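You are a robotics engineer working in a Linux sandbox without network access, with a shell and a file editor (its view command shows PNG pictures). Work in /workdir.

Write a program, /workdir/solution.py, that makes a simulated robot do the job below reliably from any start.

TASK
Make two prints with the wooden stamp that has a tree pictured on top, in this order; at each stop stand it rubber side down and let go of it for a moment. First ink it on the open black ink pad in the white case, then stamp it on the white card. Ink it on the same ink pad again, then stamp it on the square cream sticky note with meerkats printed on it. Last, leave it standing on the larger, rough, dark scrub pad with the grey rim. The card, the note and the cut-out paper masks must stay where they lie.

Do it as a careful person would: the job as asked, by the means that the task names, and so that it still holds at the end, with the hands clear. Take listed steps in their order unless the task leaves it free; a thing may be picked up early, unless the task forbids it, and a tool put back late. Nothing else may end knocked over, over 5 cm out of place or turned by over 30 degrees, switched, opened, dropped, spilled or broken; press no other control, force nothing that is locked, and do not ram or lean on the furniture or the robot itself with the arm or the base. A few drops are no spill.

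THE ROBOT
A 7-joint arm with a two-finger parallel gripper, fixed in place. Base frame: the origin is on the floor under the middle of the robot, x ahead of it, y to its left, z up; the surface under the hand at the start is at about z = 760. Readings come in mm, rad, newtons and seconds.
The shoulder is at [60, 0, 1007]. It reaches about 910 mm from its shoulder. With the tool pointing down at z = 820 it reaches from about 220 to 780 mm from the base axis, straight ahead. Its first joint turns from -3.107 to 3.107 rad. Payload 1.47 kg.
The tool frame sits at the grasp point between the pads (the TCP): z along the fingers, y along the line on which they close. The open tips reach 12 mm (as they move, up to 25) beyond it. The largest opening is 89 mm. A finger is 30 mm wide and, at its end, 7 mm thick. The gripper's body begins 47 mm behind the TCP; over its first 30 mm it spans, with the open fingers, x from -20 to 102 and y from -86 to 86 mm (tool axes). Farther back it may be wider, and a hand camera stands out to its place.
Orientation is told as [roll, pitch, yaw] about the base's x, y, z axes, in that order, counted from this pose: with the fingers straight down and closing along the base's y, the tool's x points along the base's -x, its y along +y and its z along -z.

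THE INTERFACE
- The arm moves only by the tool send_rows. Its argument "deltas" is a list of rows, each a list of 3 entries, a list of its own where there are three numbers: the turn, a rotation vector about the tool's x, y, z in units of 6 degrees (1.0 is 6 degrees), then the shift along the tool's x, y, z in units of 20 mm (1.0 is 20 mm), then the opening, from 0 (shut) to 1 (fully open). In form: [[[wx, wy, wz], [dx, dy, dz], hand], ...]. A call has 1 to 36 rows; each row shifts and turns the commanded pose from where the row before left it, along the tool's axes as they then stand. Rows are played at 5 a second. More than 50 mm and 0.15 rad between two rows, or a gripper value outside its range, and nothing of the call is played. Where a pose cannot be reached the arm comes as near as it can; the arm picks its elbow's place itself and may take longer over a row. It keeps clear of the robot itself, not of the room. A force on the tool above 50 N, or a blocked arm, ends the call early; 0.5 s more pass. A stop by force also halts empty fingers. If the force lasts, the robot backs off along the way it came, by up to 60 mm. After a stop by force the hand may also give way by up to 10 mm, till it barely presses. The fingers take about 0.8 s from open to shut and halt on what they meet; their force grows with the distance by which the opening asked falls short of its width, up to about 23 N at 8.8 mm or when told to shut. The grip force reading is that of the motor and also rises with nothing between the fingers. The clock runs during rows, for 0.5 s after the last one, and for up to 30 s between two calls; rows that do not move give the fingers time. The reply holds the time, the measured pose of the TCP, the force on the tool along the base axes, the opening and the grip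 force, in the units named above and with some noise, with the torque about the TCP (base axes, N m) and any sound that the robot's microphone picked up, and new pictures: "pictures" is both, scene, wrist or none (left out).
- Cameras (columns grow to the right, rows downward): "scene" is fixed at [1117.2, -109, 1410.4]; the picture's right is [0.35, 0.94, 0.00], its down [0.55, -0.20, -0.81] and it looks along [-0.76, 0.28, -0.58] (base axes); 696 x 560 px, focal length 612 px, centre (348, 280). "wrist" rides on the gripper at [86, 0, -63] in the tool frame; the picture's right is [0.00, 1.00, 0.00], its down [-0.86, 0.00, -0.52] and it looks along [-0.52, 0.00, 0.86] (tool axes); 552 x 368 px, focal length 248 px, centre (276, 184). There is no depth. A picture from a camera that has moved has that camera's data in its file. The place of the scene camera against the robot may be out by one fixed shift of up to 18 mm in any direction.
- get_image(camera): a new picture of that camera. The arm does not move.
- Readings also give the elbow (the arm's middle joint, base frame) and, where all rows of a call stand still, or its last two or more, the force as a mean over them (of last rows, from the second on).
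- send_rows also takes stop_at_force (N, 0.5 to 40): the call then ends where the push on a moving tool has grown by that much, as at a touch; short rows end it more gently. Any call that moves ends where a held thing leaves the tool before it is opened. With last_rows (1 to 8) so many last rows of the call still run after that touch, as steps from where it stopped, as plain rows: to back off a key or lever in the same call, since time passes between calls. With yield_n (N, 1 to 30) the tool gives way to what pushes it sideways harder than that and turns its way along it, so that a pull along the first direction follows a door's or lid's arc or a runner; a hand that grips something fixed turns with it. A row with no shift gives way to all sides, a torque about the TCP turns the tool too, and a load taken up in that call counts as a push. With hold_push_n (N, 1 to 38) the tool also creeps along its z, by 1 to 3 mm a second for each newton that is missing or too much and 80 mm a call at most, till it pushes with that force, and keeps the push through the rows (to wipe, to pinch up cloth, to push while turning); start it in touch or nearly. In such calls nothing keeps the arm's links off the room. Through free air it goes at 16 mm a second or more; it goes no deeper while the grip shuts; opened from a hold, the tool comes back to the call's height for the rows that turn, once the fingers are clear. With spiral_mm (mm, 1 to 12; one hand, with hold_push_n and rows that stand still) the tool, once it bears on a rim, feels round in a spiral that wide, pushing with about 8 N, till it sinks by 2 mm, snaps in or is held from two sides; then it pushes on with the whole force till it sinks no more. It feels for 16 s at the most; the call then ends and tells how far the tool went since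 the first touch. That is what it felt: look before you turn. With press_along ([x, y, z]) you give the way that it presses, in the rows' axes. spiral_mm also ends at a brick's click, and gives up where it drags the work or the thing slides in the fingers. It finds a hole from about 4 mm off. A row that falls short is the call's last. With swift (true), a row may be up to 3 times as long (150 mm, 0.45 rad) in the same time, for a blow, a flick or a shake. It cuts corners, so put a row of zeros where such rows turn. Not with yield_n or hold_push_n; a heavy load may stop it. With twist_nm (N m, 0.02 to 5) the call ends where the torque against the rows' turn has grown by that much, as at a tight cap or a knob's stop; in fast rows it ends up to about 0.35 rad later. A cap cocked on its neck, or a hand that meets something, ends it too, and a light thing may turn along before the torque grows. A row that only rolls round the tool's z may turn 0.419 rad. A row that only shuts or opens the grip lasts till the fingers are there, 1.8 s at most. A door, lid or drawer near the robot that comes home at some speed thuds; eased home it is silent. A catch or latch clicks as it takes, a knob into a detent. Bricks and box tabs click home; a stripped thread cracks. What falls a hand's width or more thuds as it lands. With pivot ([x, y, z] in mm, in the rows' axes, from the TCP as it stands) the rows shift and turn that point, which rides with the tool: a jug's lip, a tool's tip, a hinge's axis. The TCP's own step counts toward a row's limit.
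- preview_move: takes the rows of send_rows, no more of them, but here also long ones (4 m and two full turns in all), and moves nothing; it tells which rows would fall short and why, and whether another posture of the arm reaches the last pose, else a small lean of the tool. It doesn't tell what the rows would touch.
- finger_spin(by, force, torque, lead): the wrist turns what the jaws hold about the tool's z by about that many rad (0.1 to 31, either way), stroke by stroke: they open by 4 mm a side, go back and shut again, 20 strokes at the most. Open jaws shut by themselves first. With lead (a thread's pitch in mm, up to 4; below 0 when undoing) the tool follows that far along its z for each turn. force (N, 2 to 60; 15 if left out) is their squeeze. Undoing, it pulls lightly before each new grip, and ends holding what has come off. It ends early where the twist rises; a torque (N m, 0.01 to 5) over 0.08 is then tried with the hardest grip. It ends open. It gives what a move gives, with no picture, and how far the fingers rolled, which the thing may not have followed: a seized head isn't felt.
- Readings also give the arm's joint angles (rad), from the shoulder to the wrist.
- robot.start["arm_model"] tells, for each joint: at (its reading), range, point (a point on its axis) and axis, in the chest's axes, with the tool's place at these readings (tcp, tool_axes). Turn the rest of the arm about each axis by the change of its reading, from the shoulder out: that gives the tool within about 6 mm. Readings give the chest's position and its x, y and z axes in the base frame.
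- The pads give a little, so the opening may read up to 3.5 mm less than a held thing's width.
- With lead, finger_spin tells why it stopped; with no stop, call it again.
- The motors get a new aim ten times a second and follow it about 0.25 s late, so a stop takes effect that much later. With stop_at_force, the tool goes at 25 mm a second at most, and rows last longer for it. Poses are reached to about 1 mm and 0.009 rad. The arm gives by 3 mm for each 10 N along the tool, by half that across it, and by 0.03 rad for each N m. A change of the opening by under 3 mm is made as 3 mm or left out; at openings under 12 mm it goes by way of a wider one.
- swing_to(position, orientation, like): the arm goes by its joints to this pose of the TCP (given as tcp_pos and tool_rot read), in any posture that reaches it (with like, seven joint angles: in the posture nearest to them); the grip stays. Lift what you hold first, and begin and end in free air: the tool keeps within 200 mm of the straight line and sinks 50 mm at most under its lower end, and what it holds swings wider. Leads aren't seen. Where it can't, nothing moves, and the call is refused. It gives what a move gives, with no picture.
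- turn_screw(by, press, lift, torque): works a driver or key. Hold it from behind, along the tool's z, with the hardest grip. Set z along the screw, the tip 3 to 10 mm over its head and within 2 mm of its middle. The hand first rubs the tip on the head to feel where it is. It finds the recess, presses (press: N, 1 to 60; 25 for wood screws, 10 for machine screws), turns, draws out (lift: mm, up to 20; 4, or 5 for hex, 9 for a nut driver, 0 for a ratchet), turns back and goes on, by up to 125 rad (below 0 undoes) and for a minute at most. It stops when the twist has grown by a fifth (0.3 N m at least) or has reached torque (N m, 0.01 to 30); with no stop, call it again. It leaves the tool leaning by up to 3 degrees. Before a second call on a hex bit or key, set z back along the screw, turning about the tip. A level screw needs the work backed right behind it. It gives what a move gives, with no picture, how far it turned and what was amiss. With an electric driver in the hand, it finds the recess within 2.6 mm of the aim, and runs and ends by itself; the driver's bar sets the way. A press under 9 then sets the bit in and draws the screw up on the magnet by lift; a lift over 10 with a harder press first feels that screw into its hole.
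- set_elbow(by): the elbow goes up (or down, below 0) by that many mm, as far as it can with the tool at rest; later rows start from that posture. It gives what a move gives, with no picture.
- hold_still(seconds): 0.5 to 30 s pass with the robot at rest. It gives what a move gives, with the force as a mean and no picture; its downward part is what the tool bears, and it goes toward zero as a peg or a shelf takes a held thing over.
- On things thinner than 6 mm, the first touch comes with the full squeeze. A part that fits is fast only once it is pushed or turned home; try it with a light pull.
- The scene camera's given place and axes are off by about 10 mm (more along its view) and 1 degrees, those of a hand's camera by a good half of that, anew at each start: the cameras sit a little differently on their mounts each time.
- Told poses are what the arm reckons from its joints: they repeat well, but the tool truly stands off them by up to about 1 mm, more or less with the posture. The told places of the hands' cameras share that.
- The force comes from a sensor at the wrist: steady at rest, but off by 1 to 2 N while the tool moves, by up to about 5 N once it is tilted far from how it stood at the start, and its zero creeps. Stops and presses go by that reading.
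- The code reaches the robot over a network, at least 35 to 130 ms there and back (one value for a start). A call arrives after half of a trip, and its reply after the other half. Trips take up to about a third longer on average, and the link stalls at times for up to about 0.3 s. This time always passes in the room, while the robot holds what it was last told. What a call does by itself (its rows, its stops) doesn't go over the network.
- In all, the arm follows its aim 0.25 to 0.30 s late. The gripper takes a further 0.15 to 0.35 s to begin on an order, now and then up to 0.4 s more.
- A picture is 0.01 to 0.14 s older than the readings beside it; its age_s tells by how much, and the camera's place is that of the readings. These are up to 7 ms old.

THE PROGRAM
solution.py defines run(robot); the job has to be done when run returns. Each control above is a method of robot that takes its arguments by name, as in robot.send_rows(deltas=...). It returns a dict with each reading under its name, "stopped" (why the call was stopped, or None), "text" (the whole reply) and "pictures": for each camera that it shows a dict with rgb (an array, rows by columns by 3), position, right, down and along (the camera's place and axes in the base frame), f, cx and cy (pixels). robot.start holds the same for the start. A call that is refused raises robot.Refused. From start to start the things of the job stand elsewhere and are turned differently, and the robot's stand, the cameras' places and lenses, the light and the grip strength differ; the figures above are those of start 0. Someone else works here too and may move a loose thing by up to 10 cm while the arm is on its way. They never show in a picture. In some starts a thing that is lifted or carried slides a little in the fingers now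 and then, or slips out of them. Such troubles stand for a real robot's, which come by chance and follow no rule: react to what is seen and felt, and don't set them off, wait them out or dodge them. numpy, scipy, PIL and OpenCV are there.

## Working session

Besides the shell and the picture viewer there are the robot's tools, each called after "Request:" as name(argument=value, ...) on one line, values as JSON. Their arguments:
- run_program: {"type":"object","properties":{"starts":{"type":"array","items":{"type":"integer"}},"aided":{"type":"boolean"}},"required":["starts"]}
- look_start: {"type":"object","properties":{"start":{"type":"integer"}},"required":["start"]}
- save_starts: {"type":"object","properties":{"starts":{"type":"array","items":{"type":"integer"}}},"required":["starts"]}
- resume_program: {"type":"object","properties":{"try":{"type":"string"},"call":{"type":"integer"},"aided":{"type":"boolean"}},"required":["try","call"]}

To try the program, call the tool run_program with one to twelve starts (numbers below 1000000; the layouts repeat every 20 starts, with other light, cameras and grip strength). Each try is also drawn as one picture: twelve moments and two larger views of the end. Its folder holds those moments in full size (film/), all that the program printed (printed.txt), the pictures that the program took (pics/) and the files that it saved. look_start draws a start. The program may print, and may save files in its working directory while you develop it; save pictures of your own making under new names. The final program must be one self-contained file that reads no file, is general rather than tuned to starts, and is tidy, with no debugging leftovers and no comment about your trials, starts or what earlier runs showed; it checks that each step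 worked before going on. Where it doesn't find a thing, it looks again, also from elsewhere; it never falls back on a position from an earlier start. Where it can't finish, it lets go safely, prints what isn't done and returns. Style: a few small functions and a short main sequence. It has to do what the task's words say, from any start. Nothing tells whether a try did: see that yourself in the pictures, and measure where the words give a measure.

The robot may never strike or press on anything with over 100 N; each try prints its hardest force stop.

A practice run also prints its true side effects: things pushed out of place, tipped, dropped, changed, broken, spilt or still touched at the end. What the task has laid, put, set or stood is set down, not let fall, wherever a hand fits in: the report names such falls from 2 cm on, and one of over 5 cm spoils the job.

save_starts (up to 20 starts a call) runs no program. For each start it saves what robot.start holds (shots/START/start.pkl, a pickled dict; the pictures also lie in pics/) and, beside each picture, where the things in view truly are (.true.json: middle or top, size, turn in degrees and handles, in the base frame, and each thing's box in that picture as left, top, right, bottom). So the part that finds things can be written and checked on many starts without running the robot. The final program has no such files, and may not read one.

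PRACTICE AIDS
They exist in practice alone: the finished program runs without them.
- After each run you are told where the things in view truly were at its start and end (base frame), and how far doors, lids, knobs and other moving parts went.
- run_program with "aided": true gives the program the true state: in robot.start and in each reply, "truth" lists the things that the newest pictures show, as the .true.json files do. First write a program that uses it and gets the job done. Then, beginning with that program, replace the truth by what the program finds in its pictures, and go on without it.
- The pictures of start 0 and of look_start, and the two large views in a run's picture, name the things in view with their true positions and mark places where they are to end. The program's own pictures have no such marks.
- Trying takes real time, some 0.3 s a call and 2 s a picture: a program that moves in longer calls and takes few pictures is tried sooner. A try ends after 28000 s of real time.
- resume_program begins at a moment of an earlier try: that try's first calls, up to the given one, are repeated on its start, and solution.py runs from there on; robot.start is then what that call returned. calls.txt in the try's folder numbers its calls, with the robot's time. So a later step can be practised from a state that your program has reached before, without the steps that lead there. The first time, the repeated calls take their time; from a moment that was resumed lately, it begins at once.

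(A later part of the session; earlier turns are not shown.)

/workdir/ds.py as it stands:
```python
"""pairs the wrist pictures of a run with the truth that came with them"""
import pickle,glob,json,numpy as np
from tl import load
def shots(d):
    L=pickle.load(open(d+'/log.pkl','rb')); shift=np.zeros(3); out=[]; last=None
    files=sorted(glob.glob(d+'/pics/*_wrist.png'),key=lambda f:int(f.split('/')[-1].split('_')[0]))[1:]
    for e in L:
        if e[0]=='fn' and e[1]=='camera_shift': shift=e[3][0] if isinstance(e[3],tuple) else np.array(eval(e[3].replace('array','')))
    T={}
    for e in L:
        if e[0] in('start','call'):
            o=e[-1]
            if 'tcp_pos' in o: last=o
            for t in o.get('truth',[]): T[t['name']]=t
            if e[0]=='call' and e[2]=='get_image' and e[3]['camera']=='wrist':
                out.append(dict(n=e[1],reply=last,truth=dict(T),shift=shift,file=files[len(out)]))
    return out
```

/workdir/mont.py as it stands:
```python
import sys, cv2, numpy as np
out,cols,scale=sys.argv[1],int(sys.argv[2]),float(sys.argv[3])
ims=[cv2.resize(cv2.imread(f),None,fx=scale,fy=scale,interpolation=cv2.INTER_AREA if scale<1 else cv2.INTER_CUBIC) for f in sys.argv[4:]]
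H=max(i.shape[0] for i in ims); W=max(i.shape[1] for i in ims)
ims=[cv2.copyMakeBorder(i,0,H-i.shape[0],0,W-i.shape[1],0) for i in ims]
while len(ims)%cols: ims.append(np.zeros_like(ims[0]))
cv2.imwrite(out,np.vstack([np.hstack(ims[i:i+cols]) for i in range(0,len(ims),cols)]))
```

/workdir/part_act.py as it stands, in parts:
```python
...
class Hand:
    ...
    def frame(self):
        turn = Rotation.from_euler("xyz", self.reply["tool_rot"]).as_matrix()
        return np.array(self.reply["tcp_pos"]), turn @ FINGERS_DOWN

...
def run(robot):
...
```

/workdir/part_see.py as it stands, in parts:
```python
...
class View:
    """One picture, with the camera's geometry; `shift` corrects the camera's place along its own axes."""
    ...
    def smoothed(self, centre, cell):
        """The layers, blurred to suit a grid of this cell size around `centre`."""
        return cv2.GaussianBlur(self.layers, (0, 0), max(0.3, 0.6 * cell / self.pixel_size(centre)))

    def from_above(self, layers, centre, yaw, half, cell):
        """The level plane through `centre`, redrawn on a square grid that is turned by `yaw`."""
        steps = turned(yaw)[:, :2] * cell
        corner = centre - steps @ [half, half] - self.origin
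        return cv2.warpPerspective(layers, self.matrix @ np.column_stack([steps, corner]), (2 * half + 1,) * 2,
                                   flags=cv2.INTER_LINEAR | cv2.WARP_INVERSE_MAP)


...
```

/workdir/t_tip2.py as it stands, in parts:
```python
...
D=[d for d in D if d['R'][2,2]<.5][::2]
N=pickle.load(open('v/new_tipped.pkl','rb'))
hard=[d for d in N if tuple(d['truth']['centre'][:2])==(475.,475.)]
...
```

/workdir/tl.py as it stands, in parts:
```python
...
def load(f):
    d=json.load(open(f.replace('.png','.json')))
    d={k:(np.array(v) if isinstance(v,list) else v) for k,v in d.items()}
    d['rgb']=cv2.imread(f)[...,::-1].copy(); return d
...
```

Request:
run_program(starts=[1000,1001,1002,1003,1004,1005,1006,1007,1008,1009])

```text
start 1000: the program ran to its end; ended at 2683 s after 1179 calls; force stops 0; side effects: tree stamp tipped; picture: runs/025_start1000/film.png
truly, at the start (base frame, mm): wooden tree stamp middle [372.0, -71.0, 772.0], turned -95.0 degrees; black ink pad middle [693.0, 288.0, 777.0], turned -84.0 degrees; white stamped card middle [559.0, 505.0, 763.0], its own corners [[508.0, 569.0, 763.0], [508.0, 442.0, 763.0], [610.0, 442.0, 763.0], [610.0, 569.0, 763.0]], 100% lying open; stamped sticky note middle [538.0, 357.0, 765.0], its own corners [[500.0, 395.0, 763.0], [501.0, 319.0, 763.0], [576.0, 319.0, 768.0], [575.0, 395.0, 768.0]], 100% lying open; stamp scrub pad middle [279.0, 553.0, 767.0], turned -94.0 degrees; cream card middle [515.0, -10.0, 760.0], its own corners [[475.0, 40.0, 760.0], [481.0, -64.0, 760.0], [555.0, -61.0, 760.0], [549.0, 44.0, 760.0]], 100% lying open; curled spare mask middle [510.0, 255.0, 764.0], its own corners [[495.0, 289.0, 763.0], [496.0, 221.0, 763.0], [534.0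, 243.0, 767.0], [537.0, 254.0, 767.0]], 100% lying open; lid of the red ink pad middle [647.0, 0.0, 777.0], turned to -0.0 degrees (shut 0.0, open 170.0); curled spare mask middle [581.0, 281.0, 764.0], its own corners [[574.0, 318.0, 764.0], [558.0, 253.0, 764.0], [603.0, 264.0, 766.0], [608.0, 274.0, 766.0]], 100% lying open; red ink pad middle [650.0, 0.0, 767.0], turned -90.0 degrees; blue card middle [510.0, -150.0, 760.0], its own corners [[477.0, -95.0, 760.0], [469.0, -200.0, 760.0], [543.0, -205.0, 760.0], [551.0, -100.0, 760.0]], 100% lying open; ink pad lid middle [693.0, 288.0, 767.0], turned -84.0 degrees; lid of the blue ink pad middle [647.0, -150.0, 777.0], turned to -0.0 degrees (shut 0.0, open 170.0); blue ink pad middle [650.0, -150.0, 767.0], turned -90.0 degrees; grid paper pad middle [617.0, 429.0, 761.0], turned -90.0 degrees; flat meerkat mask middle [524.0, 469.0, 764.0], its own corners [[510.0, 503.0, 764.0], [510.0, 435.0, 763.0], [549.0, 457.0, 764.0], [551.0, 468.0, 764.0]], 100% lying open
truly, at the end (base frame, mm): wooden tree stamp middle [466.0, 432.0, 782.0], turned 0.0 degrees; black ink pad middle [693.0, 289.0, 777.0], turned -84.0 degrees; white stamped card middle [559.0, 505.0, 763.0], its own corners [[507.0, 568.0, 763.0], [509.0, 441.0, 763.0], [610.0, 442.0, 763.0], [609.0, 569.0, 763.0]], 100% lying open; stamped sticky note middle [538.0, 357.0, 763.0], its own corners [[500.0, 395.0, 763.0], [501.0, 319.0, 763.0], [576.0, 320.0, 763.0], [576.0, 396.0, 763.0]], 100% lying open; stamp scrub pad middle [279.0, 553.0, 767.0], turned -94.0 degrees; pink card middle [515.0, -295.0, 760.0], its own corners [[476.0, -244.0, 760.0], [480.0, -349.0, 760.0], [554.0, -346.0, 760.0], [550.0, -241.0, 760.0]], 100% lying open; blue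 card middle [510.0, -150.0, 760.0], its own corners [[477.0, -95.0, 760.0], [469.0, -200.0, 760.0], [543.0, -205.0, 760.0], [551.0, -100.0, 760.0]], 100% lying open
truly, parts that move: lid of the red ink pad turns from 0 (shut) to 170 (open) degrees: -0 at the start, -0 to -0 on the way, -0 at the end; lid of the blue ink pad turns from 0 (shut) to 170 (open) degrees: -0 at the start, -0 to -0 on the way, -0 at the end; lid of the green ink pad turns from 0 (shut) to 170 (open) degrees: -0 at the start, -0 to -0 on the way, -0 at the end
On the way to the scrub pad: the arm stopped in row 11: the held thing left the tool; the commanded pose is now the measured one.
On the way to the scrub pad: the tree stamp is not to be seen.
On the way to the scrub pad: the tree stamp is not to be seen.
On the way to the scrub pad: the tree stamp is not to be seen.
On the way to the scrub pad: the tree stamp is not to be seen.
On the way to the scrub pad: the tree stamp is not to be seen.
On the way to the scrub pad: the tree stamp is not to be seen.
On the way to the scrub pad: the tree stamp is not to be seen.
On the way to the scrub pad: the tree stamp is not to be seen.
On the way to the scrub pad: the tree stamp is not to be seen.
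On the way to the scrub pad: the tree stamp is not to be seen.
Stopped: the stamp could not be stood on the scrub pad. Not done: the print on the note, the stamp's place on the scrub pad.

start 1001: the program ran to its end; ended at 288 s after 214 calls; force stops 0; side effects: none; picture: runs/025_start1001/film.png
truly, at the start (base frame, mm): wooden tree stamp middle [671.0, 148.0, 772.0], turned 118.0 degrees; black ink pad middle [743.0, 288.0, 777.0], turned -84.0 degrees; white stamped card middle [609.0, 505.0, 763.0], its own corners [[558.0, 569.0, 763.0], [558.0, 442.0, 763.0], [660.0, 442.0, 763.0], [660.0, 569.0, 763.0]], 100% lying open; stamped sticky note middle [588.0, 357.0, 765.0], its own corners [[550.0, 395.0, 763.0], [551.0, 319.0, 763.0], [626.0, 319.0, 768.0], [625.0, 395.0, 768.0]], 100% lying open; stamp scrub pad middle [367.0, 499.0, 767.0], turned -136.0 degrees; cream card middle [565.0, -10.0, 760.0], its own corners [[525.0, 40.0, 760.0], [531.0, -64.0, 760.0], [605.0, -61.0, 760.0], [599.0, 44.0, 760.0]], 100% lying open; curled spare mask middle [560.0, 255.0, 764.0], its own corners [[545.0, 289.0, 763.0], [546.0, 221.0, 763.0], [584.0, 243.0, 767.0], [587.0, 254.0, 767.0]], 100% lying open; curled spare mask middle [631.0, 281.0, 764.0], its own corners [[624.0, 318.0, 764.0], [608.0, 253.0, 764.0], [653.0, 264.0, 766.0], [658.0, 274.0, 766.0]], 100% lying open; lid of the red ink pad middle [697.0, 0.0, 777.0], turned to -0.0 degrees (shut 0.0, open 170.0); red ink pad middle [700.0, 0.0, 767.0], turned -90.0 degrees; blue card middle [560.0, -150.0, 760.0], its own corners [[527.0, -95.0, 760.0], [519.0, -200.0, 760.0], [593.0, -205.0, 760.0], [601.0, -100.0, 760.0]], 100% lying open; ink pad lid middle [743.0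, 288.0, 767.0], turned -84.0 degrees; lid of the blue ink pad middle [697.0, -150.0, 777.0], turned to -0.0 degrees (shut 0.0, open 170.0); blue ink pad middle [700.0, -150.0, 767.0], turned -90.0 degrees; flat meerkat mask middle [574.0, 469.0, 764.0], its own corners [[560.0, 503.0, 764.0], [560.0, 435.0, 763.0], [599.0, 457.0, 764.0], [601.0, 468.0, 764.0]], 100% lying open; grid paper pad middle [667.0, 429.0, 761.0], turned -90.0 degrees
truly, at the end (base frame, mm): wooden tree stamp middle [369.0, 501.0, 787.0], turned 134.0 degrees; black ink pad middle [744.0, 290.0, 777.0], turned -84.0 degrees; white stamped card middle [609.0, 506.0, 763.0], its own corners [[557.0, 569.0, 763.0], [559.0, 442.0, 763.0], [661.0, 443.0, 763.0], [659.0, 570.0, 763.0]], 100% lying open; stamped sticky note middle [588.0, 357.0, 763.0], its own corners [[550.0, 395.0, 763.0], [551.0, 319.0, 763.0], [626.0, 319.0, 763.0], [626.0, 395.0, 763.0]], 100% lying open; stamp scrub pad middle [367.0, 499.0, 767.0], turned -136.0 degrees; flat meerkat mask middle [574.0, 469.0, 764.0], its own corners [[559.0, 503.0, 764.0], [560.0, 435.0, 763.0], [599.0, 457.0, 764.0], [601.0, 468.0, 764.0]], 100% lying open; curled spare mask middle [560.0, 255.0, 764.0], its own corners [[545.0, 289.0, 763.0], [546.0, 221.0, 763.0], [584.0, 243.0, 767.0], [587.0, 254.0, 767.0]], 100% lying open; grid paper pad middle [667.0, 429.0, 761.0], turned -90.0 degrees; curled spare mask middle [631.0, 281.0, 764.0], its own corners [[624.0, 318.0, 764.0], [609.0, 253.0, 764.0], [653.0, 264.0, 766.0], [658.0, 274.0, 766.0]], 100% lying open; meerkat stamp middle [742.0, 544.0, 783.0], turned -87.0 degrees; large acrylic block middle [748.0, 539.0, 771.0], turned -86.0 degrees
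truly, parts that move: lid of the red ink pad turns from 0 (shut) to 170 (open) degrees: -0 at the start, -0 to -0 on the way, -0 at the end; lid of the blue ink pad turns from 0 (shut) to 170 (open) degrees: -0 at the start, -0 to -0 on the way, -0 at the end
Both prints are made, and the stamp stands on the scrub pad.

start 1002: the program ran to its end; ended at 295 s after 217 calls; force stops 0; side effects: none; picture: runs/025_start1002/film.png
truly, at the start (base frame, mm): wooden tree stamp middle [361.0, 148.0, 772.0], turned -77.0 degrees; black ink pad middle [743.0, 238.0, 777.0], turned -84.0 degrees; white stamped card middle [609.0, 455.0, 763.0], its own corners [[558.0, 519.0, 763.0], [558.0, 392.0, 763.0], [660.0, 392.0, 763.0], [660.0, 519.0, 763.0]], 100% lying open; stamped sticky note middle [588.0, 307.0, 765.0], its own corners [[550.0, 345.0, 763.0], [551.0, 269.0, 763.0], [626.0, 269.0, 768.0], [625.0, 345.0, 768.0]], 100% lying open; stamp scrub pad middle [428.0, 483.0, 767.0], turned 17.0 degrees; curled spare mask middle [560.0, 205.0, 764.0], its own corners [[545.0, 239.0, 763.0], [546.0, 171.0, 763.0], [584.0, 193.0, 767.0], [587.0, 204.0, 767.0]], 100% lying open; cream card middle [565.0, -60.0, 760.0], its own corners [[525.0, -10.0, 760.0], [531.0, -114.0, 760.0], [605.0, -111.0, 760.0], [599.0, -6.0, 760.0]], 100% lying open; curled spare mask middle [631.0, 231.0, 764.0], its own corners [[624.0, 268.0, 764.0], [608.0, 203.0, 764.0], [653.0, 214.0, 766.0], [658.0, 224.0, 766.0]], 100% lying open; lid of the red ink pad middle [697.0, -50.0, 777.0], turned to -0.0 degrees (shut 0.0, open 170.0); red ink pad middle [700.0, -50.0, 767.0], turned -90.0 degrees; ink pad lid middle [743.0, 238.0, 767.0], turned -84.0 degrees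; flat meerkat mask middle [574.0, 419.0, 764.0], its own corners [[560.0, 453.0, 764.0], [560.0, 385.0, 763.0], [599.0, 407.0, 764.0], [601.0, 418.0, 764.0]], 100% lying open; blue card middle [560.0, -200.0, 760.0], its own corners [[527.0, -145.0, 760.0], [519.0, -250.0, 760.0], [593.0, -255.0, 760.0], [601.0, -150.0, 760.0]], 100% lying open; grid paper pad middle [667.0, 379.0, 761.0], turned -90.0 degrees; lid of the blue ink pad middle [697.0, -200.0, 777.0], turned to -0.0 degrees (shut 0.0, open 170.0)
truly, at the end (base frame, mm): wooden tree stamp middle [432.0, 486.0, 787.0], turned -74.0 degrees; black ink pad middle [744.0, 238.0, 777.0], turned -84.0 degrees; white stamped card middle [609.0, 456.0, 763.0], its own corners [[559.0, 519.0, 763.0], [558.0, 392.0, 763.0], [660.0, 392.0, 763.0], [660.0, 519.0, 763.0]], 100% lying open; stamped sticky note middle [588.0, 307.0, 763.0], its own corners [[550.0, 345.0, 763.0], [551.0, 269.0, 763.0], [626.0, 269.0, 763.0], [626.0, 345.0, 763.0]], 100% lying open; stamp scrub pad middle [428.0, 483.0, 767.0], turned 17.0 degrees; flat meerkat mask middle [574.0, 419.0, 764.0], its own corners [[560.0, 453.0, 764.0], [560.0, 386.0, 763.0], [599.0, 407.0, 764.0], [601.0, 418.0, 764.0]], 100% lying open; grid paper pad middle [667.0, 379.0, 761.0], turned -90.0 degrees; curled spare mask middle [560.0, 205.0, 764.0], its own corners [[545.0, 239.0, 763.0], [547.0, 171.0, 763.0], [585.0, 193.0, 767.0], [587.0, 204.0, 767.0]], 100% lying open; curled spare mask middle [631.0, 231.0, 764.0], its own corners [[624.0, 268.0, 764.0], [609.0, 203.0, 764.0], [653.0, 214.0, 766.0], [658.0, 224.0, 766.0]], 100% lying open; meerkat stamp middle [742.0, 494.0, 783.0], turned -87.0 degrees; large acrylic block middle [749.0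, 489.0, 771.0], turned -86.0 degrees; ink pad lid middle [744.0, 238.0, 767.0], turned -84.0 degrees
truly, parts that move: lid of the red ink pad turns from 0 (shut) to 170 (open) degrees: -0 at the start, -0 to -0 on the way, -0 at the end; lid of the blue ink pad turns from 0 (shut) to 170 (open) degrees: -0 at the start, -0 to -0 on the way, -0 at the end
Both prints are made, and the stamp stands on the scrub pad.

start 1003: the program ran to its end; ended at 300 s after 230 calls; force stops 0; side effects: none; picture: runs/025_start1003/film.png
truly, at the start (base frame, mm): wooden tree stamp middle [344.0, 157.0, 772.0], turned 40.0 degrees; black ink pad middle [693.0, 238.0, 777.0], turned -84.0 degrees; white stamped card middle [559.0, 456.0, 763.0], its own corners [[508.0, 519.0, 763.0], [508.0, 392.0, 763.0], [610.0, 392.0, 763.0], [610.0, 519.0, 763.0]], 100% lying open; stamped sticky note middle [538.0, 307.0, 765.0], its own corners [[500.0, 345.0, 763.0], [500.0, 269.0, 763.0], [576.0, 270.0, 768.0], [575.0, 346.0, 768.0]], 100% lying open; stamp scrub pad middle [326.0, 321.0, 767.0], turned 167.0 degrees; flat meerkat mask middle [524.0, 419.0, 764.0], its own corners [[509.0, 453.0, 764.0], [509.0, 385.0, 763.0], [548.0, 407.0, 764.0], [551.0, 418.0, 764.0]], 100% lying open
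truly, at the end (base frame, mm): wooden tree stamp middle [330.0, 325.0, 787.0], turned 167.0 degrees; black ink pad middle [694.0, 238.0, 777.0], turned -84.0 degrees; white stamped card middle [559.0, 456.0, 763.0], its own corners [[508.0, 520.0, 763.0], [508.0, 393.0, 763.0], [610.0, 393.0, 763.0], [610.0, 520.0, 763.0]], 100% lying open; stamped sticky note middle [538.0, 307.0, 763.0], its own corners [[500.0, 345.0, 763.0], [501.0, 269.0, 763.0], [576.0, 270.0, 763.0], [576.0, 346.0, 763.0]], 100% lying open; stamp scrub pad middle [326.0, 321.0, 767.0], turned 167.0 degrees; curled spare mask middle [510.0, 205.0, 764.0], its own corners [[495.0, 239.0, 763.0], [496.0, 171.0, 763.0], [534.0, 193.0, 767.0], [537.0, 205.0, 767.0]], 100% lying open; flat meerkat mask middle [524.0, 419.0, 764.0], its own corners [[509.0, 453.0, 764.0], [509.0, 386.0, 763.0], [549.0, 407.0, 764.0], [551.0, 418.0, 764.0]], 100% lying open; curled spare mask middle [581.0, 231.0, 764.0], its own corners [[574.0, 269.0, 764.0], [559.0, 203.0, 764.0], [603.0, 214.0, 766.0], [608.0, 224.0, 766.0]], 100% lying open; grid paper pad middle [617.0, 380.0, 761.0], turned -90.0 degrees; ink pad lid middle [694.0, 239.0, 767.0], turned -84.0 degrees; meerkat stamp middle [692.0, 495.0, 783.0], turned -87.0 degrees; cream card middle [515.0, -60.0, 760.0], its own corners [[475.0, -10.0, 760.0], [481.0, -114.0, 760.0], [555.0, -110.0, 760.0], [549.0, -6.0, 760.0]], 100% lying open
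truly, parts that move: lid of the red ink pad turns from 0 (shut) to 170 (open) degrees: -0 at the start, -0 to -0 on the way, -0 at the end; lid of the blue ink pad turns from 0 (shut) to 170 (open) degrees: -0 at the start, -0 to -0 on the way, -0 at the end
On the way to the ink pad: the stamp is no longer under the hand.
Both prints are made, and the stamp stands on the scrub pad.

start 1004: the program ran to its end; ended at 281 s after 215 calls; force stops 0; side effects: none; picture: runs/025_start1004/film.png
truly, at the start (base frame, mm): wooden tree stamp middle [319.0, 142.0, 772.0], turned -4.0 degrees; black ink pad middle [693.0, 188.0, 777.0], turned -84.0 degrees; white stamped card middle [559.0, 405.0, 763.0], its own corners [[508.0, 469.0, 763.0], [508.0, 342.0, 763.0], [610.0, 342.0, 763.0], [610.0, 469.0, 763.0]], 100% lying open; stamped sticky note middle [538.0, 257.0, 765.0], its own corners [[500.0, 295.0, 763.0], [501.0, 219.0, 763.0], [576.0, 219.0, 768.0], [575.0, 295.0, 768.0]], 100% lying open; stamp scrub pad middle [283.0, 284.0, 767.0], turned -74.0 degrees; flat meerkat mask middle [524.0, 369.0, 764.0], its own corners [[510.0, 403.0, 764.0], [510.0, 335.0, 763.0], [549.0, 357.0, 764.0], [551.0, 368.0, 764.0]], 100% lying open; curled spare mask middle [510.0, 155.0, 764.0], its own corners [[495.0, 189.0, 763.0], [496.0, 121.0, 763.0], [534.0, 143.0, 767.0], [537.0, 154.0, 767.0]], 100% lying open
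truly, at the end (base frame, mm): wooden tree stamp middle [285.0, 286.0, 787.0], turned 16.0 degrees; black ink pad middle [694.0, 188.0, 777.0], turned -84.0 degrees; white stamped card middle [560.0, 405.0, 763.0], its own corners [[509.0, 468.0, 763.0], [510.0, 341.0, 763.0], [611.0, 342.0, 763.0], [610.0, 469.0, 763.0]], 100% lying open; stamped sticky note middle [538.0, 257.0, 763.0], its own corners [[500.0, 295.0, 763.0], [501.0, 219.0, 763.0], [576.0, 219.0, 763.0], [576.0, 295.0, 763.0]], 100% lying open; stamp scrub pad middle [283.0, 284.0, 767.0], turned -74.0 degrees; curled spare mask middle [510.0, 155.0, 764.0], its own corners [[495.0, 189.0, 763.0], [497.0, 121.0, 763.0], [535.0, 143.0, 767.0], [537.0, 154.0, 767.0]], 100% lying open; flat meerkat mask middle [525.0, 368.0, 764.0], its own corners [[510.0, 402.0, 764.0], [511.0, 334.0, 763.0], [550.0, 356.0, 764.0], [552.0, 367.0, 764.0]], 100% lying open; curled spare mask middle [581.0, 181.0, 764.0], its own corners [[574.0, 218.0, 764.0], [559.0, 153.0, 764.0], [603.0, 164.0, 766.0], [608.0, 174.0, 766.0]], 100% lying open; grid paper pad middle [617.0, 329.0, 761.0], turned -90.0 degrees
truly, parts that move: lid of the red ink pad turns from 0 (shut) to 170 (open) degrees: -0 at the start, -0 to -0 on the way, -0 at the end
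Both prints are made, and the stamp stands on the scrub pad.

start 1005: the program ran to its end; ended at 330 s after 241 calls; force stops 0; side effects: none; picture: runs/025_start1005/film.png
truly, at the start (base frame, mm): wooden tree stamp middle [340.0, -138.0, 772.0], turned 145.0 degrees; black ink pad middle [743.0, 188.0, 777.0], turned -84.0 degrees; white stamped card middle [609.0, 405.0, 763.0], its own corners [[558.0, 469.0, 763.0], [558.0, 342.0, 763.0], [660.0, 342.0, 763.0], [660.0, 469.0, 763.0]], 100% lying open; stamped sticky note middle [588.0, 257.0, 765.0], its own corners [[550.0, 295.0, 763.0], [551.0, 219.0, 763.0], [626.0, 219.0, 768.0], [625.0, 295.0, 768.0]], 100% lying open; stamp scrub pad middle [438.0, 334.0, 767.0], turned 85.0 degrees; curled spare mask middle [560.0, 155.0, 764.0], its own corners [[545.0, 189.0, 763.0], [546.0, 121.0, 763.0], [584.0, 143.0, 767.0], [587.0, 154.0, 767.0]], 100% lying open; curled spare mask middle [631.0, 181.0, 764.0], its own corners [[624.0, 218.0, 764.0], [608.0, 153.0, 764.0], [653.0, 164.0, 766.0], [658.0, 174.0, 766.0]], 100% lying open; cream card middle [565.0, -110.0, 760.0], its own corners [[525.0, -60.0, 760.0], [531.0, -164.0, 760.0], [605.0, -161.0, 760.0], [599.0, -56.0, 760.0]], 100% lying open; lid of the red ink pad middle [697.0, -100.0, 777.0], turned to -0.0 degrees (shut 0.0, open 170.0); red ink pad middle [700.0, -100.0, 767.0], turned -90.0 degrees; ink pad lid middle [743.0, 188.0, 767.0], turned -84.0 degrees; flat meerkat mask middle [574.0, 369.0, 764.0], its own corners [[560.0, 403.0, 764.0], [560.0, 335.0, 763.0], [599.0, 357.0, 764.0], [601.0, 368.0, 764.0]], 100% lying open; grid paper pad middle [667.0, 329.0, 761.0], turned -90.0 degrees; blue card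 middle [560.0, -250.0, 760.0], its own corners [[527.0, -195.0, 760.0], [519.0, -300.0, 760.0], [593.0, -305.0, 760.0], [601.0, -200.0, 760.0]], 100% lying open; lid of the blue ink pad middle [697.0, -250.0, 777.0], turned to -0.0 degrees (shut 0.0, open 170.0)
truly, at the end (base frame, mm): wooden tree stamp middle [439.0, 335.0, 787.0], turned -94.0 degrees; black ink pad middle [744.0, 190.0, 777.0], turned -84.0 degrees; white stamped card middle [609.0, 406.0, 763.0], its own corners [[557.0, 469.0, 763.0], [559.0, 342.0, 763.0], [661.0, 344.0, 763.0], [659.0, 471.0, 763.0]], 100% lying open; stamped sticky note middle [588.0, 257.0, 763.0], its own corners [[550.0, 295.0, 763.0], [551.0, 219.0, 763.0], [626.0, 220.0, 763.0], [626.0, 296.0, 763.0]], 100% lying open; stamp scrub pad middle [438.0, 334.0, 767.0], turned 85.0 degrees; flat meerkat mask middle [574.0, 369.0, 764.0], its own corners [[559.0, 403.0, 764.0], [560.0, 336.0, 763.0], [599.0, 358.0, 764.0], [601.0, 369.0, 764.0]], 100% lying open; curled spare mask middle [560.0, 155.0, 764.0], its own corners [[545.0, 189.0, 763.0], [547.0, 121.0, 763.0], [585.0, 143.0, 767.0], [587.0, 154.0, 767.0]], 100% lying open; curled spare mask middle [631.0, 181.0, 764.0], its own corners [[624.0, 218.0, 764.0], [609.0, 153.0, 764.0], [653.0, 164.0, 766.0], [658.0, 174.0, 766.0]], 100% lying open; grid paper pad middle [667.0, 329.0, 761.0], turned -90.0 degrees; meerkat stamp middle [742.0, 444.0, 783.0], turned -87.0 degrees; ink pad lid middle [744.0, 189.0, 767.0], turned -84.0 degrees; large acrylic block middle [749.0, 439.0, 771.0], turned -86.0 degrees
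truly, parts that move: lid of the red ink pad turns from 0 (shut) to 170 (open) degrees: -0 at the start, -0 to -0 on the way, -0 at the end; lid of the blue ink pad turns from 0 (shut) to 170 (open) degrees: -0 at the start, -0 to -0 on the way, -0 at the end; lid of the green ink pad turns from 0 (shut) to 170 (open) degrees: -0 at the start, -0 to -0 on the way, -0 at the end
Both prints are made, and the stamp stands on the scrub pad.

start 1006: the program ran to its end; ended at 285 s after 216 calls; force stops 0; side effects: none; picture: runs/025_start1006/film.png
truly, at the start (base frame, mm): wooden tree stamp middle [270.0, 61.0, 772.0], turned 78.0 degrees; black ink pad middle [693.0, 238.0, 777.0], turned -84.0 degrees; white stamped card middle [559.0, 455.0, 763.0], its own corners [[508.0, 519.0, 763.0], [508.0, 392.0, 763.0], [610.0, 392.0, 763.0], [610.0, 519.0, 763.0]], 100% lying open; stamped sticky note middle [538.0, 307.0, 765.0], its own corners [[500.0, 345.0, 763.0], [501.0, 269.0, 763.0], [576.0, 269.0, 768.0], [575.0, 345.0, 768.0]], 100% lying open; stamp scrub pad middle [347.0, 256.0, 767.0], turned -180.0 degrees; flat meerkat mask middle [524.0, 419.0, 764.0], its own corners [[510.0, 453.0, 764.0], [510.0, 385.0, 763.0], [549.0, 407.0, 764.0], [551.0, 418.0, 764.0]], 100% lying open; curled spare mask middle [510.0, 205.0, 764.0], its own corners [[495.0, 239.0, 763.0], [496.0, 171.0, 763.0], [534.0, 193.0, 767.0], [537.0, 204.0, 767.0]], 100% lying open; grid paper pad middle [617.0, 379.0, 761.0], turned -90.0 degrees; curled spare mask middle [581.0, 231.0, 764.0], its own corners [[574.0, 268.0, 764.0], [558.0, 203.0, 764.0], [603.0, 214.0, 766.0], [608.0, 224.0, 766.0]], 100% lying open; meerkat stamp middle [692.0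, 494.0, 783.0], turned -87.0 degrees
truly, at the end (base frame, mm): wooden tree stamp middle [351.0, 254.0, 787.0], turned 180.0 degrees; black ink pad middle [694.0, 240.0, 777.0], turned -84.0 degrees; white stamped card middle [559.0, 457.0, 763.0], its own corners [[509.0, 520.0, 763.0], [509.0, 393.0, 763.0], [610.0, 393.0, 763.0], [610.0, 520.0, 763.0]], 100% lying open; stamped sticky note middle [538.0, 307.0, 763.0], its own corners [[500.0, 345.0, 763.0], [501.0, 269.0, 763.0], [576.0, 270.0, 763.0], [576.0, 346.0, 763.0]], 100% lying open; stamp scrub pad middle [347.0, 256.0, 767.0], turned -180.0 degrees; curled spare mask middle [510.0, 205.0, 764.0], its own corners [[495.0, 239.0, 763.0], [497.0, 171.0, 763.0], [535.0, 193.0, 767.0], [537.0, 204.0, 767.0]], 100% lying open; curled spare mask middle [581.0, 231.0, 764.0], its own corners [[574.0, 268.0, 764.0], [559.0, 203.0, 764.0], [603.0, 214.0, 766.0], [608.0, 224.0, 766.0]], 100% lying open; flat meerkat mask middle [524.0, 420.0, 764.0], its own corners [[510.0, 454.0, 764.0], [510.0, 387.0, 763.0], [549.0, 408.0, 764.0], [551.0, 419.0, 764.0]], 100% lying open; grid paper pad middle [617.0, 379.0, 761.0], turned -90.0 degrees; cream card middle [515.0, -60.0, 760.0], its own corners [[475.0, -10.0, 760.0], [481.0, -114.0, 760.0], [555.0, -111.0, 760.0], [549.0, -6.0, 760.0]], 100% lying open; ink pad lid middle [694.0, 239.0, 767.0], turned -84.0 degrees
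truly, parts that move: lid of the red ink pad turns from 0 (shut) to 170 (open) degrees: -0 at the start, -0 to -0 on the way, -0 at the end
Both prints are made, and the stamp stands on the scrub pad.

start 1007: the program ran to its end; ended at 346 s after 245 calls; force stops 0; side effects: none; picture: runs/025_start1007/film.png
truly, at the start (base frame, mm): wooden tree stamp middle [408.0, 126.0, 772.0], turned 59.0 degrees; black ink pad middle [693.0, 238.0, 777.0], turned -84.0 degrees; white stamped card middle [559.0, 455.0, 763.0], its own corners [[508.0, 519.0, 763.0], [508.0, 392.0, 763.0], [610.0, 392.0, 763.0], [610.0, 519.0, 763.0]], 100% lying open; stamped sticky note middle [538.0, 307.0, 765.0], its own corners [[500.0, 345.0, 763.0], [501.0, 269.0, 763.0], [576.0, 269.0, 768.0], [575.0, 345.0, 768.0]], 100% lying open; stamp scrub pad middle [321.0, 367.0, 767.0], turned -61.0 degrees; curled spare mask middle [510.0, 205.0, 764.0], its own corners [[495.0, 239.0, 763.0], [496.0, 171.0, 763.0], [534.0, 193.0, 767.0], [537.0, 204.0, 767.0]], 100% lying open; cream card middle [515.0, -60.0, 760.0], its own corners [[475.0, -10.0, 760.0], [481.0, -114.0, 760.0], [555.0, -111.0, 760.0], [549.0, -6.0, 760.0]], 100% lying open; curled spare mask middle [581.0, 231.0, 764.0], its own corners [[574.0, 268.0, 764.0], [558.0, 203.0, 764.0], [603.0, 214.0, 766.0], [608.0, 224.0, 766.0]], 100% lying open; lid of the red ink pad middle [647.0, -50.0, 777.0], turned to -0.0 degrees (shut 0.0, open 170.0); red ink pad middle [650.0, -50.0, 767.0], turned -90.0 degrees; ink pad lid middle [693.0, 238.0, 767.0], turned -84.0 degrees; blue card middle [510.0, -200.0, 760.0], its own corners [[477.0, -145.0, 760.0], [469.0, -250.0, 760.0], [543.0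, -255.0, 760.0], [551.0, -150.0, 760.0]], 100% lying open; grid paper pad middle [617.0, 379.0, 761.0], turned -90.0 degrees; lid of the blue ink pad middle [647.0, -200.0, 777.0], turned to -0.0 degrees (shut 0.0, open 170.0); blue ink pad middle [650.0, -200.0, 767.0], turned -90.0 degrees; flat meerkat mask middle [524.0, 419.0, 764.0], its own corners [[510.0, 453.0, 764.0], [510.0, 385.0, 763.0], [549.0, 407.0, 764.0], [551.0, 418.0, 764.0]], 100% lying open
truly, at the end (base frame, mm): wooden tree stamp middle [328.0, 363.0, 787.0], turned 122.0 degrees; black ink pad middle [693.0, 238.0, 777.0], turned -84.0 degrees; white stamped card middle [559.0, 454.0, 763.0], its own corners [[509.0, 518.0, 763.0], [508.0, 391.0, 763.0], [610.0, 390.0, 763.0], [610.0, 517.0, 763.0]], 100% lying open; stamped sticky note middle [538.0, 307.0, 763.0], its own corners [[500.0, 345.0, 763.0], [501.0, 269.0, 763.0], [576.0, 269.0, 763.0], [576.0, 345.0, 763.0]], 100% lying open; stamp scrub pad middle [321.0, 367.0, 767.0], turned -61.0 degrees; flat meerkat mask middle [524.0, 417.0, 764.0], its own corners [[510.0, 452.0, 764.0], [509.0, 384.0, 763.0], [548.0, 405.0, 764.0], [551.0, 416.0, 764.0]], 100% lying open; curled spare mask middle [510.0, 205.0, 764.0], its own corners [[495.0, 239.0, 763.0], [496.0, 171.0, 763.0], [534.0, 193.0, 767.0], [537.0, 204.0, 767.0]], 100% lying open; curled spare mask middle [581.0, 231.0, 764.0], its own corners [[574.0, 268.0, 764.0], [559.0, 203.0, 764.0], [603.0, 214.0, 766.0], [608.0, 224.0, 766.0]], 100% lying open; grid paper pad middle [617.0, 379.0, 761.0], turned -90.0 degrees; ink pad lid middle [694.0, 239.0, 767.0], turned -84.0 degrees; meerkat stamp middle [692.0, 494.0, 783.0], turned -87.0 degrees; large acrylic block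 middle [698.0, 489.0, 771.0], turned -86.0 degrees
truly, parts that move: lid of the red ink pad turns from 0 (shut) to 170 (open) degrees: -0 at the start, -0 to -0 on the way, -0 at the end; lid of the blue ink pad turns from 0 (shut) to 170 (open) degrees: -0 at the start, -0 to -0 on the way, -0 at the end
On the way to the scrub pad: the arm stopped in row 7: the held thing left the tool; the commanded pose is now the measured one.
Both prints are made, and the stamp stands on the scrub pad.

start 1008: the program ran to its end; ended at 293 s after 224 calls; force stops 0; side effects: none; picture: runs/025_start1008/film.png
truly, at the start (base frame, mm): wooden tree stamp middle [431.0, 168.0, 772.0], turned 151.0 degrees; black ink pad middle [693.0, 238.0, 777.0], turned -84.0 degrees; white stamped card middle [559.0, 455.0, 763.0], its own corners [[508.0, 519.0, 763.0], [508.0, 392.0, 763.0], [610.0, 392.0, 763.0], [610.0, 519.0, 763.0]], 100% lying open; stamped sticky note middle [538.0, 307.0, 765.0], its own corners [[500.0, 345.0, 763.0], [501.0, 269.0, 763.0], [576.0, 269.0, 768.0], [575.0, 345.0, 768.0]], 100% lying open; stamp scrub pad middle [369.0, 487.0, 767.0], turned 34.0 degrees; flat meerkat mask middle [524.0, 419.0, 764.0], its own corners [[510.0, 453.0, 764.0], [510.0, 385.0, 763.0], [549.0, 407.0, 764.0], [551.0, 418.0, 764.0]], 100% lying open; curled spare mask middle [510.0, 205.0, 764.0], its own corners [[495.0, 239.0, 763.0], [496.0, 171.0, 763.0], [534.0, 193.0, 767.0], [537.0, 204.0, 767.0]], 100% lying open
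truly, at the end (base frame, mm): wooden tree stamp middle [373.0, 489.0, 787.0], turned 123.0 degrees; black ink pad middle [694.0, 238.0, 777.0], turned -84.0 degrees; white stamped card middle [559.0, 455.0, 763.0], its own corners [[508.0, 518.0, 763.0], [509.0, 391.0, 763.0], [610.0, 392.0, 763.0], [610.0, 519.0, 763.0]], 100% lying open; stamped sticky note middle [538.0, 307.0, 763.0], its own corners [[500.0, 345.0, 763.0], [501.0, 269.0, 763.0], [576.0, 269.0, 763.0], [576.0, 345.0, 763.0]], 100% lying open; stamp scrub pad middle [369.0, 487.0, 767.0], turned 34.0 degrees; flat meerkat mask middle [524.0, 418.0, 764.0], its own corners [[510.0, 452.0, 764.0], [510.0, 385.0, 763.0], [549.0, 406.0, 764.0], [551.0, 417.0, 764.0]], 100% lying open; grid paper pad middle [617.0, 379.0, 761.0], turned -90.0 degrees; curled spare mask middle [510.0, 205.0, 764.0], its own corners [[495.0, 239.0, 763.0], [497.0, 171.0, 763.0], [535.0, 193.0, 767.0], [537.0, 204.0, 767.0]], 100% lying open; curled spare mask middle [581.0, 231.0, 764.0], its own corners [[574.0, 268.0, 764.0], [559.0, 203.0, 764.0], [603.0, 214.0, 766.0], [608.0, 224.0, 766.0]], 100% lying open; meerkat stamp middle [692.0, 494.0, 783.0], turned -87.0 degrees; large acrylic block middle [699.0, 489.0, 771.0], turned -86.0 degrees; ink pad lid middle [694.0, 238.0, 767.0], turned -84.0 degrees
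truly, parts that move: lid of the red ink pad turns from 0 (shut) to 170 (open) degrees: -0 at the start, -0 to -0 on the way, -0 at the end
Both prints are made, and the stamp stands on the scrub pad.

start 1009: the program ran to its end; ended at 292 s after 217 calls; force stops 0; side effects: none; picture: runs/025_start1009/film.png
truly, at the start (base frame, mm): wooden tree stamp middle [323.0, 160.0, 772.0], turned -57.0 degrees; black ink pad middle [693.0, 238.0, 777.0], turned -84.0 degrees; white stamped card middle [559.0, 455.0, 763.0], its own corners [[508.0, 519.0, 763.0], [508.0, 392.0, 763.0], [610.0, 392.0, 763.0], [610.0, 519.0, 763.0]], 100% lying open; stamped sticky note middle [538.0, 307.0, 765.0], its own corners [[500.0, 345.0, 763.0], [501.0, 269.0, 763.0], [576.0, 269.0, 768.0], [575.0, 345.0, 768.0]], 100% lying open; stamp scrub pad middle [316.0, 306.0, 767.0], turned -66.0 degrees; flat meerkat mask middle [524.0, 419.0, 764.0], its own corners [[510.0, 453.0, 764.0], [510.0, 385.0, 763.0], [549.0, 407.0, 764.0], [551.0, 418.0, 764.0]], 100% lying open; curled spare mask middle [510.0, 205.0, 764.0], its own corners [[495.0, 239.0, 763.0], [496.0, 171.0, 763.0], [534.0, 193.0, 767.0], [537.0, 204.0, 767.0]], 100% lying open; curled spare mask middle [581.0, 231.0, 764.0], its own corners [[574.0, 268.0, 764.0], [558.0, 203.0, 764.0], [603.0, 214.0, 766.0], [608.0, 224.0, 766.0]], 100% lying open; grid paper pad middle [617.0, 379.0, 761.0], turned -90.0 degrees; ink pad lid middle [693.0, 238.0, 767.0], turned -84.0 degrees; meerkat stamp middle [692.0, 494.0, 783.0], turned -87.0 degrees; large acrylic block middle [698.0, 489.0, 771.0], turned -86.0 degrees
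truly, at the end (base frame, mm): wooden tree stamp middle [322.0, 308.0, 787.0], turned -67.0 degrees; black ink pad middle [695.0, 238.0, 777.0], turned -84.0 degrees; white stamped card middle [559.0, 455.0, 763.0], its own corners [[508.0, 518.0, 763.0], [508.0, 391.0, 763.0], [610.0, 391.0, 763.0], [609.0, 518.0, 763.0]], 100% lying open; stamped sticky note middle [538.0, 307.0, 763.0], its own corners [[500.0, 345.0, 763.0], [501.0, 269.0, 763.0], [576.0, 269.0, 763.0], [576.0, 345.0, 763.0]], 100% lying open; stamp scrub pad middle [316.0, 306.0, 767.0], turned -66.0 degrees; curled spare mask middle [510.0, 205.0, 764.0], its own corners [[495.0, 239.0, 763.0], [497.0, 171.0, 763.0], [535.0, 193.0, 767.0], [537.0, 204.0, 767.0]], 100% lying open; flat meerkat mask middle [524.0, 418.0, 764.0], its own corners [[509.0, 452.0, 764.0], [509.0, 384.0, 763.0], [548.0, 406.0, 764.0], [551.0, 417.0, 764.0]], 100% lying open; curled spare mask middle [581.0, 231.0, 764.0], its own corners [[574.0, 268.0, 764.0], [559.0, 203.0, 764.0], [603.0, 214.0, 766.0], [608.0, 224.0, 766.0]], 100% lying open; grid paper pad middle [617.0, 379.0, 761.0], turned -90.0 degrees; ink pad lid middle [694.0, 238.0, 767.0], turned -84.0 degrees; cream card middle [515.0, -60.0, 760.0], its own corners [[475.0, -10.0, 760.0], [481.0, -114.0, 760.0], [555.0, -111.0, 760.0], [549.0, -6.0, 760.0]], 100% lying open
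truly, parts that move: lid of the red ink pad turns from 0 (shut) to 170 (open) degrees: -0 at the start, -0 to -0 on the way, -0 at the end
Both prints are made, and the stamp stands on the scrub pad.
```

```bash
cd /workdir; python rd.py cf runs/025_start1000 | awk '/held thing left/{f=1} f' | grep -v "^  *\[" | cut -c1-150 | head -40; python - <<'E'
import ds,numpy as np,cv2
from tl import load
import part_see as S
T=[]
sh=ds.shots('runs/025_start1000')
L=[s for s in sh if s['n']>195][:6]
for s in L: print(s['n'],s['file'],s['reply']['tcp_pos'],s['shift'])
import subprocess; subprocess.run(['python','mont.py','v/m.png','2','1']+[s['file'] for s in L[:6]])
E
```

```text
195 send_ 19 t 286.4 [385.2 457.  835.4] F [-0.1  0.3  0.6] w 15.6 stopped in row 11: the held thing left the tool; the commanded pose is now the meas
196 send_ 3 t 288.4 [385.4 457.  835.6] F [0.1 0.  0.6] w 57.6  
197 send_ 3 t 289.7 [385.2 456.5 869.6] F [0.  0.1 0.3] w 57.6  
198 send_ 3 t 291.6 [384.9 456.9 870.1] F [-0.1  0.1  0.3] w 88.7  
199 send_ 6 t 293.5 [367.1 432.7 934.9] F [0.1 0.  1. ] w 88.7  
  200 detect tree stamp 0.63 at [447. 459. 785.] err None 0.0 
  200 fit_stamp tree stamp 0.23 at [415. 473. 896.] err None 0.0 
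  200 detect tree stamp 0.63 at [447. 459. 785.] err None 0.0 
  200 fit_stamp tree stamp 0.23 at [415. 473. 896.] err None 0.0 
  200 detect tree stamp 0.64 at [443. 461. 798.] err None 0.0 
  200 fit_stamp tree stamp 0.23 at [415. 473. 895.] err None 0.0 
  200 detect tree stamp 0.67 at [436. 430. 811.] err None 0.0 
  200 fit_stamp tree stamp 0.37 at [432. 435. 836.] err None 0.0 
   see_tipped None
201 send_ 4 t 297.4 [367.1 432.8 934.8] F [0.1 0.2 0.4] w 88.7  
  202 detect tree stamp 0.63 at [447. 459. 785.] err None 0.0 
  202 fit_stamp tree stamp 0.24 at [416. 473. 890.] err None 0.0 
  202 detect tree stamp 0.63 at [447. 459. 785.] err None 0.0 
  202 fit_stamp tree stamp 0.24 at [416. 473. 890.] err None 0.0 
  202 detect tree stamp 0.64 at [443. 461. 798.] err None 0.0 
  202 fit_stamp tree stamp 0.24 at [416. 473. 889.] err None 0.0 
  202 detect tree stamp 0.67 at [436. 430. 811.] err None 0.0 
  202 fit_stamp tree stamp 0.35 at [426. 442. 864.] err None 0.0 
   see_tipped None
203 send_ 5 t 301.6 [367.2 432.6 894.9] F [0.  0.1 0.5] w 88.7  
  204 detect tree stamp 0.67 at [442. 423. 785.] err None 0.0 
  204 fit_stamp tree stamp 0.56 at [492. 370. 648.] err None 0.0 
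  204 detect tree stamp 0.67 at [442. 423. 785.] err None 0.0 
  204 fit_stamp tree stamp 0.56 at [492. 370. 648.] err None 0.0 
  204 detect tree stamp 0.67 at [438. 428. 798.] err None 0.0 
  204 fit_stamp tree stamp 0.37 at [436. 430. 801.] err None 0.0 
  204 detect tree stamp 0.67 at [433. 434. 811.] err None 0.0 
  204 fit_stamp tree stamp 0.37 at [435. 431. 807.] err None 0.0 
   see_tipped None
  205 detect tree stamp 0.74 at [791.  28. 785.] err None 0.0 
206 send_ 23 t 310.8 [760.8  26.5 936.7] F [-0.2  0.4  0.2] w 88.7  
  207 detect tree stamp 0.72 at [826.  18. 785.] err None 0.0 
  207 fit_stamp tree stamp 0.33 at [825.  18. 774.] err None 0.0 
  207 detect tree stamp 0.72 at [826.  18. 785.] err None 0.0 
  207 fit_stamp tree stamp 0.33 at [825.  18. 774.] err None 0.0 
200 runs/025_start1000/pics/234_wrist.png [367.1, 432.7, 934.9] [-1.5 -2.5 10. ]
202 runs/025_start1000/pics/237_wrist.png [367.1, 432.8, 934.8] [-1.5 -2.5 10. ]
204 runs/025_start1000/pics/239_wrist.png [367.2, 432.6, 894.9] [-1.5 -2.5 10. ]
207 runs/025_start1000/pics/242_wrist.png [760.8, 26.5, 936.7] [-1.5 -2.5 10. ]
209 runs/025_start1000/pics/244_wrist.png [760.8, 26.4, 936.7] [-1.5 -2.5 10. ]
211 runs/025_start1000/pics/246_wrist.png [760.8, 26.2, 896.7] [-1.5 -2.5 10. ]Traceback (most recent call last):
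  File "/workdir/rd.py", line 28, in <module>
    for d in sys.argv[2:]: print('==',d); read(d,sys.argv[1])
                                          ~~~~^^^^^^^^^^^^^^^
  File "/workdir/rd.py", line 24, in read
    print(f'  {n} {e[1]} {nm} {o[2]:.2f} at',o[0].round(),'err',err,f'{ye:.1f}', t.get('tilt','') if t else '')
    ~~~~~^^^^^^^^^^^^^^^^^^^^^^^^^^^^^^^^^^^^^^^^^^^^^^^^^^^^^^^^^^^^^^^^^^^^^^^^^^^^^^^^^^^^^^^^^^^^^^^^^^^^^^
BrokenPipeError: [Errno 32] Broken pipe
```

View /workdir/v/m.png

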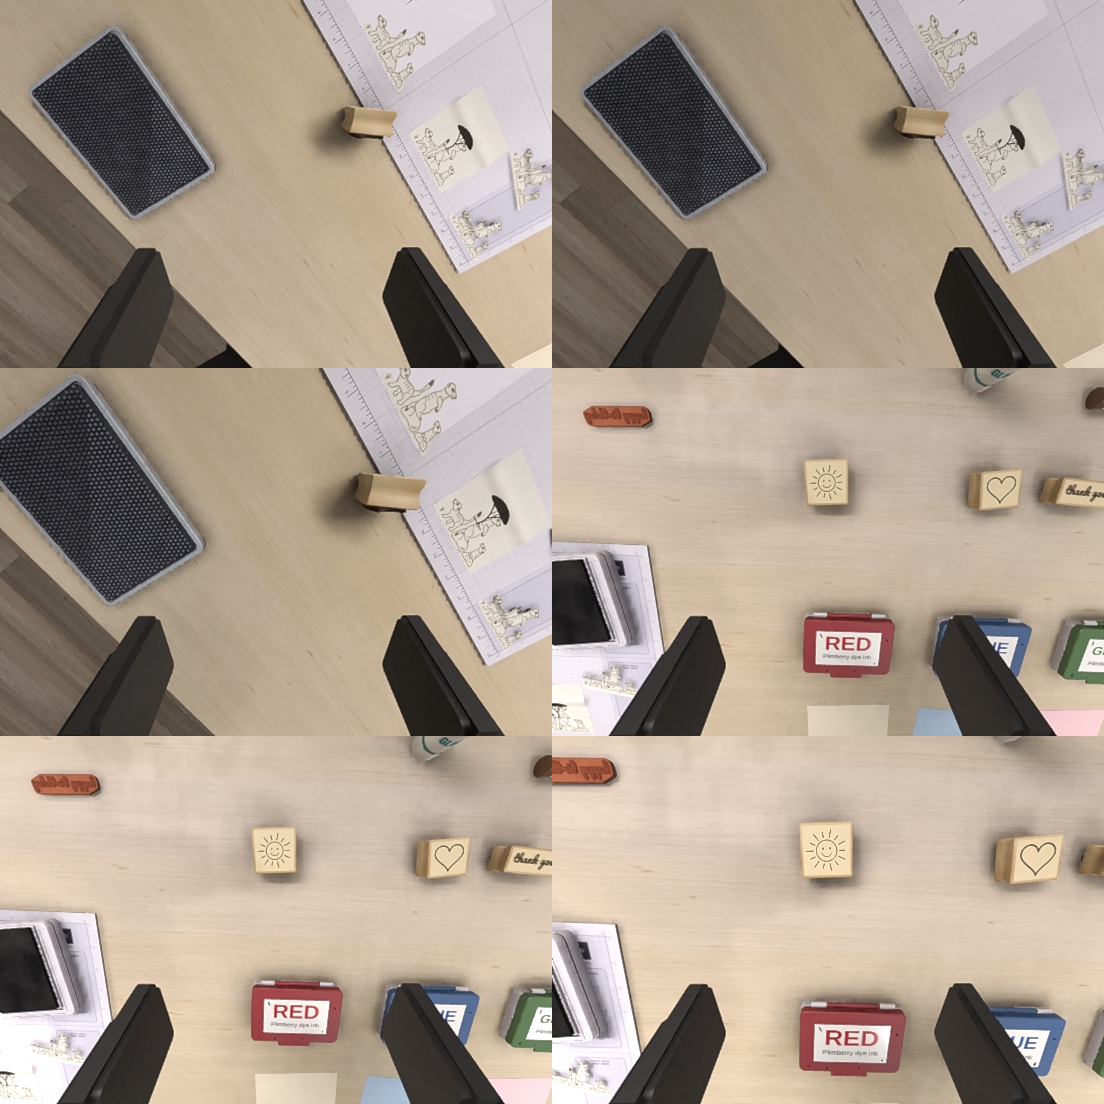

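```bash
cd /workdir && cat > mkds2.py <<'E'
import pickle,numpy as np,ds,cv2
from tl import load
import part_see as S
out=[];seen=[]
t=dict(centre=[466.,432.,782.],tilt=90,yaw=0.)
for s in ds.shots('runs/025_start1000'):
    rp=s['reply']; tcp=np.array(rp['tcp_pos'])
    if s['n']<196 or np.linalg.norm((tcp-t['centre'])[:2])>260: continue
    k=tuple((tcp/20).round())
    if k in seen: continue
    seen.append(k)
    tool=S.Rotation.from_euler('xyz',rp['tool_rot']).as_matrix()@S.FINGERS_DOWN
    out.append(dict(pic=load(s['file']),shift=s['shift'],frame=(tcp,tool),truth=t,near=np.array([420.,447,785]),run='runs/025_start1000',file=s['file']))
    print(s['n'],tcp)
pickle.dump(out,open('v/hard2.pkl','wb'))
N=pickle.load(open('v/new_tipped.pkl','rb'))
hard=[d for d in N if tuple(d['truth']['centre'][:2])==(475.,475.)]
T=[]
for d in out[:3]+hard[:2]+[N[19],N[3],N[-3]]:
    v=S.View(d['pic'],d['shift']); c=np.array(d['truth']['centre'])
    p=v.from_above(v.smoothed(c,1.0),c,0,60,1.0)
    g=lambda a:np.repeat(np.clip(a,0,255).astype(np.uint8)[...,None],3,2)
    rgb=v.from_above(np.ascontiguousarray(np.asarray(d['pic']['rgb'])[...,::-1]),c,0,60,1.0)
    T.append(cv2.resize(np.vstack([rgb,g(p[...,1]*400+30),g(p[...,2]*700+30),g(p[...,0]*150+230)]),None,fx=1.3,fy=1.3))
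    print(np.percentile(v.layers[...,1],[50,75,85,95]).round(2),np.percentile(v.layers[...,2],[50,75,85,95]).round(2),p[58:63,58:63].mean((0,1)).round(2))
cv2.imwrite('v/b.png',np.hstack(T))
E
python mkds2.py
```

```text
200 [367.1 432.7 934.9]
204 [367.2 432.6 894.9]
213 [ 538.5  483.1 1001.1]
215 [455.7 422.8 935.9]
219 [455.2 423.  896.4]
221 [ 376.8  319.  1000.7]
223 [293.2 435.  935.7]
227 [293.1 434.9 895.7]
233 [438.7 415.7 932.3]
235 [438.7 415.6 892.2]
419 [289.8 434.  933.5]
423 [289.3 433.7 894.2]
494 [365.7 429.3 934.8]
498 [366.6 428.9 894.2]
713 [295.8 429.8 936.8]
717 [296.1 429.1 897. ]
723 [436.1 407.7 932.6]
725 [436.6 406.9 893. ]
811 [288.3 429.1 937.4]
815 [288.9 428.7 897.2]
1005 [ 369.7  313.1 1003.7]
1095 [ 529.9  479.2 1003.7]
[0.18 0.2  0.21 0.23] [0.1  0.11 0.11 0.12] [-0.21  0.29  0.14  1.  ]
[0.18 0.2  0.22 0.23] [0.1  0.11 0.11 0.12] [-0.2   0.29  0.13  1.  ]
[0.15 0.2  0.22 0.24] [0.09 0.1  0.11 0.12] [-0.28  0.32  0.15  1.  ]
[0.18 0.19 0.2  0.22] [0.09 0.1  0.1  0.12] [-0.1   0.32  0.14  1.  ]
[0.18 0.19 0.21 0.22] [0.09 0.09 0.1  0.12] [-0.09  0.33  0.14  1.  ]
[0.19 0.23 0.24 0.27] [0.11 0.13 0.13 0.14] [-1.31  0.31  0.31  1.  ]
[0.1  0.21 0.24 0.27] [0.09 0.13 0.13 0.15] [-0.19  0.34  0.16  1.  ]
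[0.18 0.2  0.21 0.22] [0.08 0.09 0.1  0.12] [-0.07  0.32  0.12  1.  ]
```

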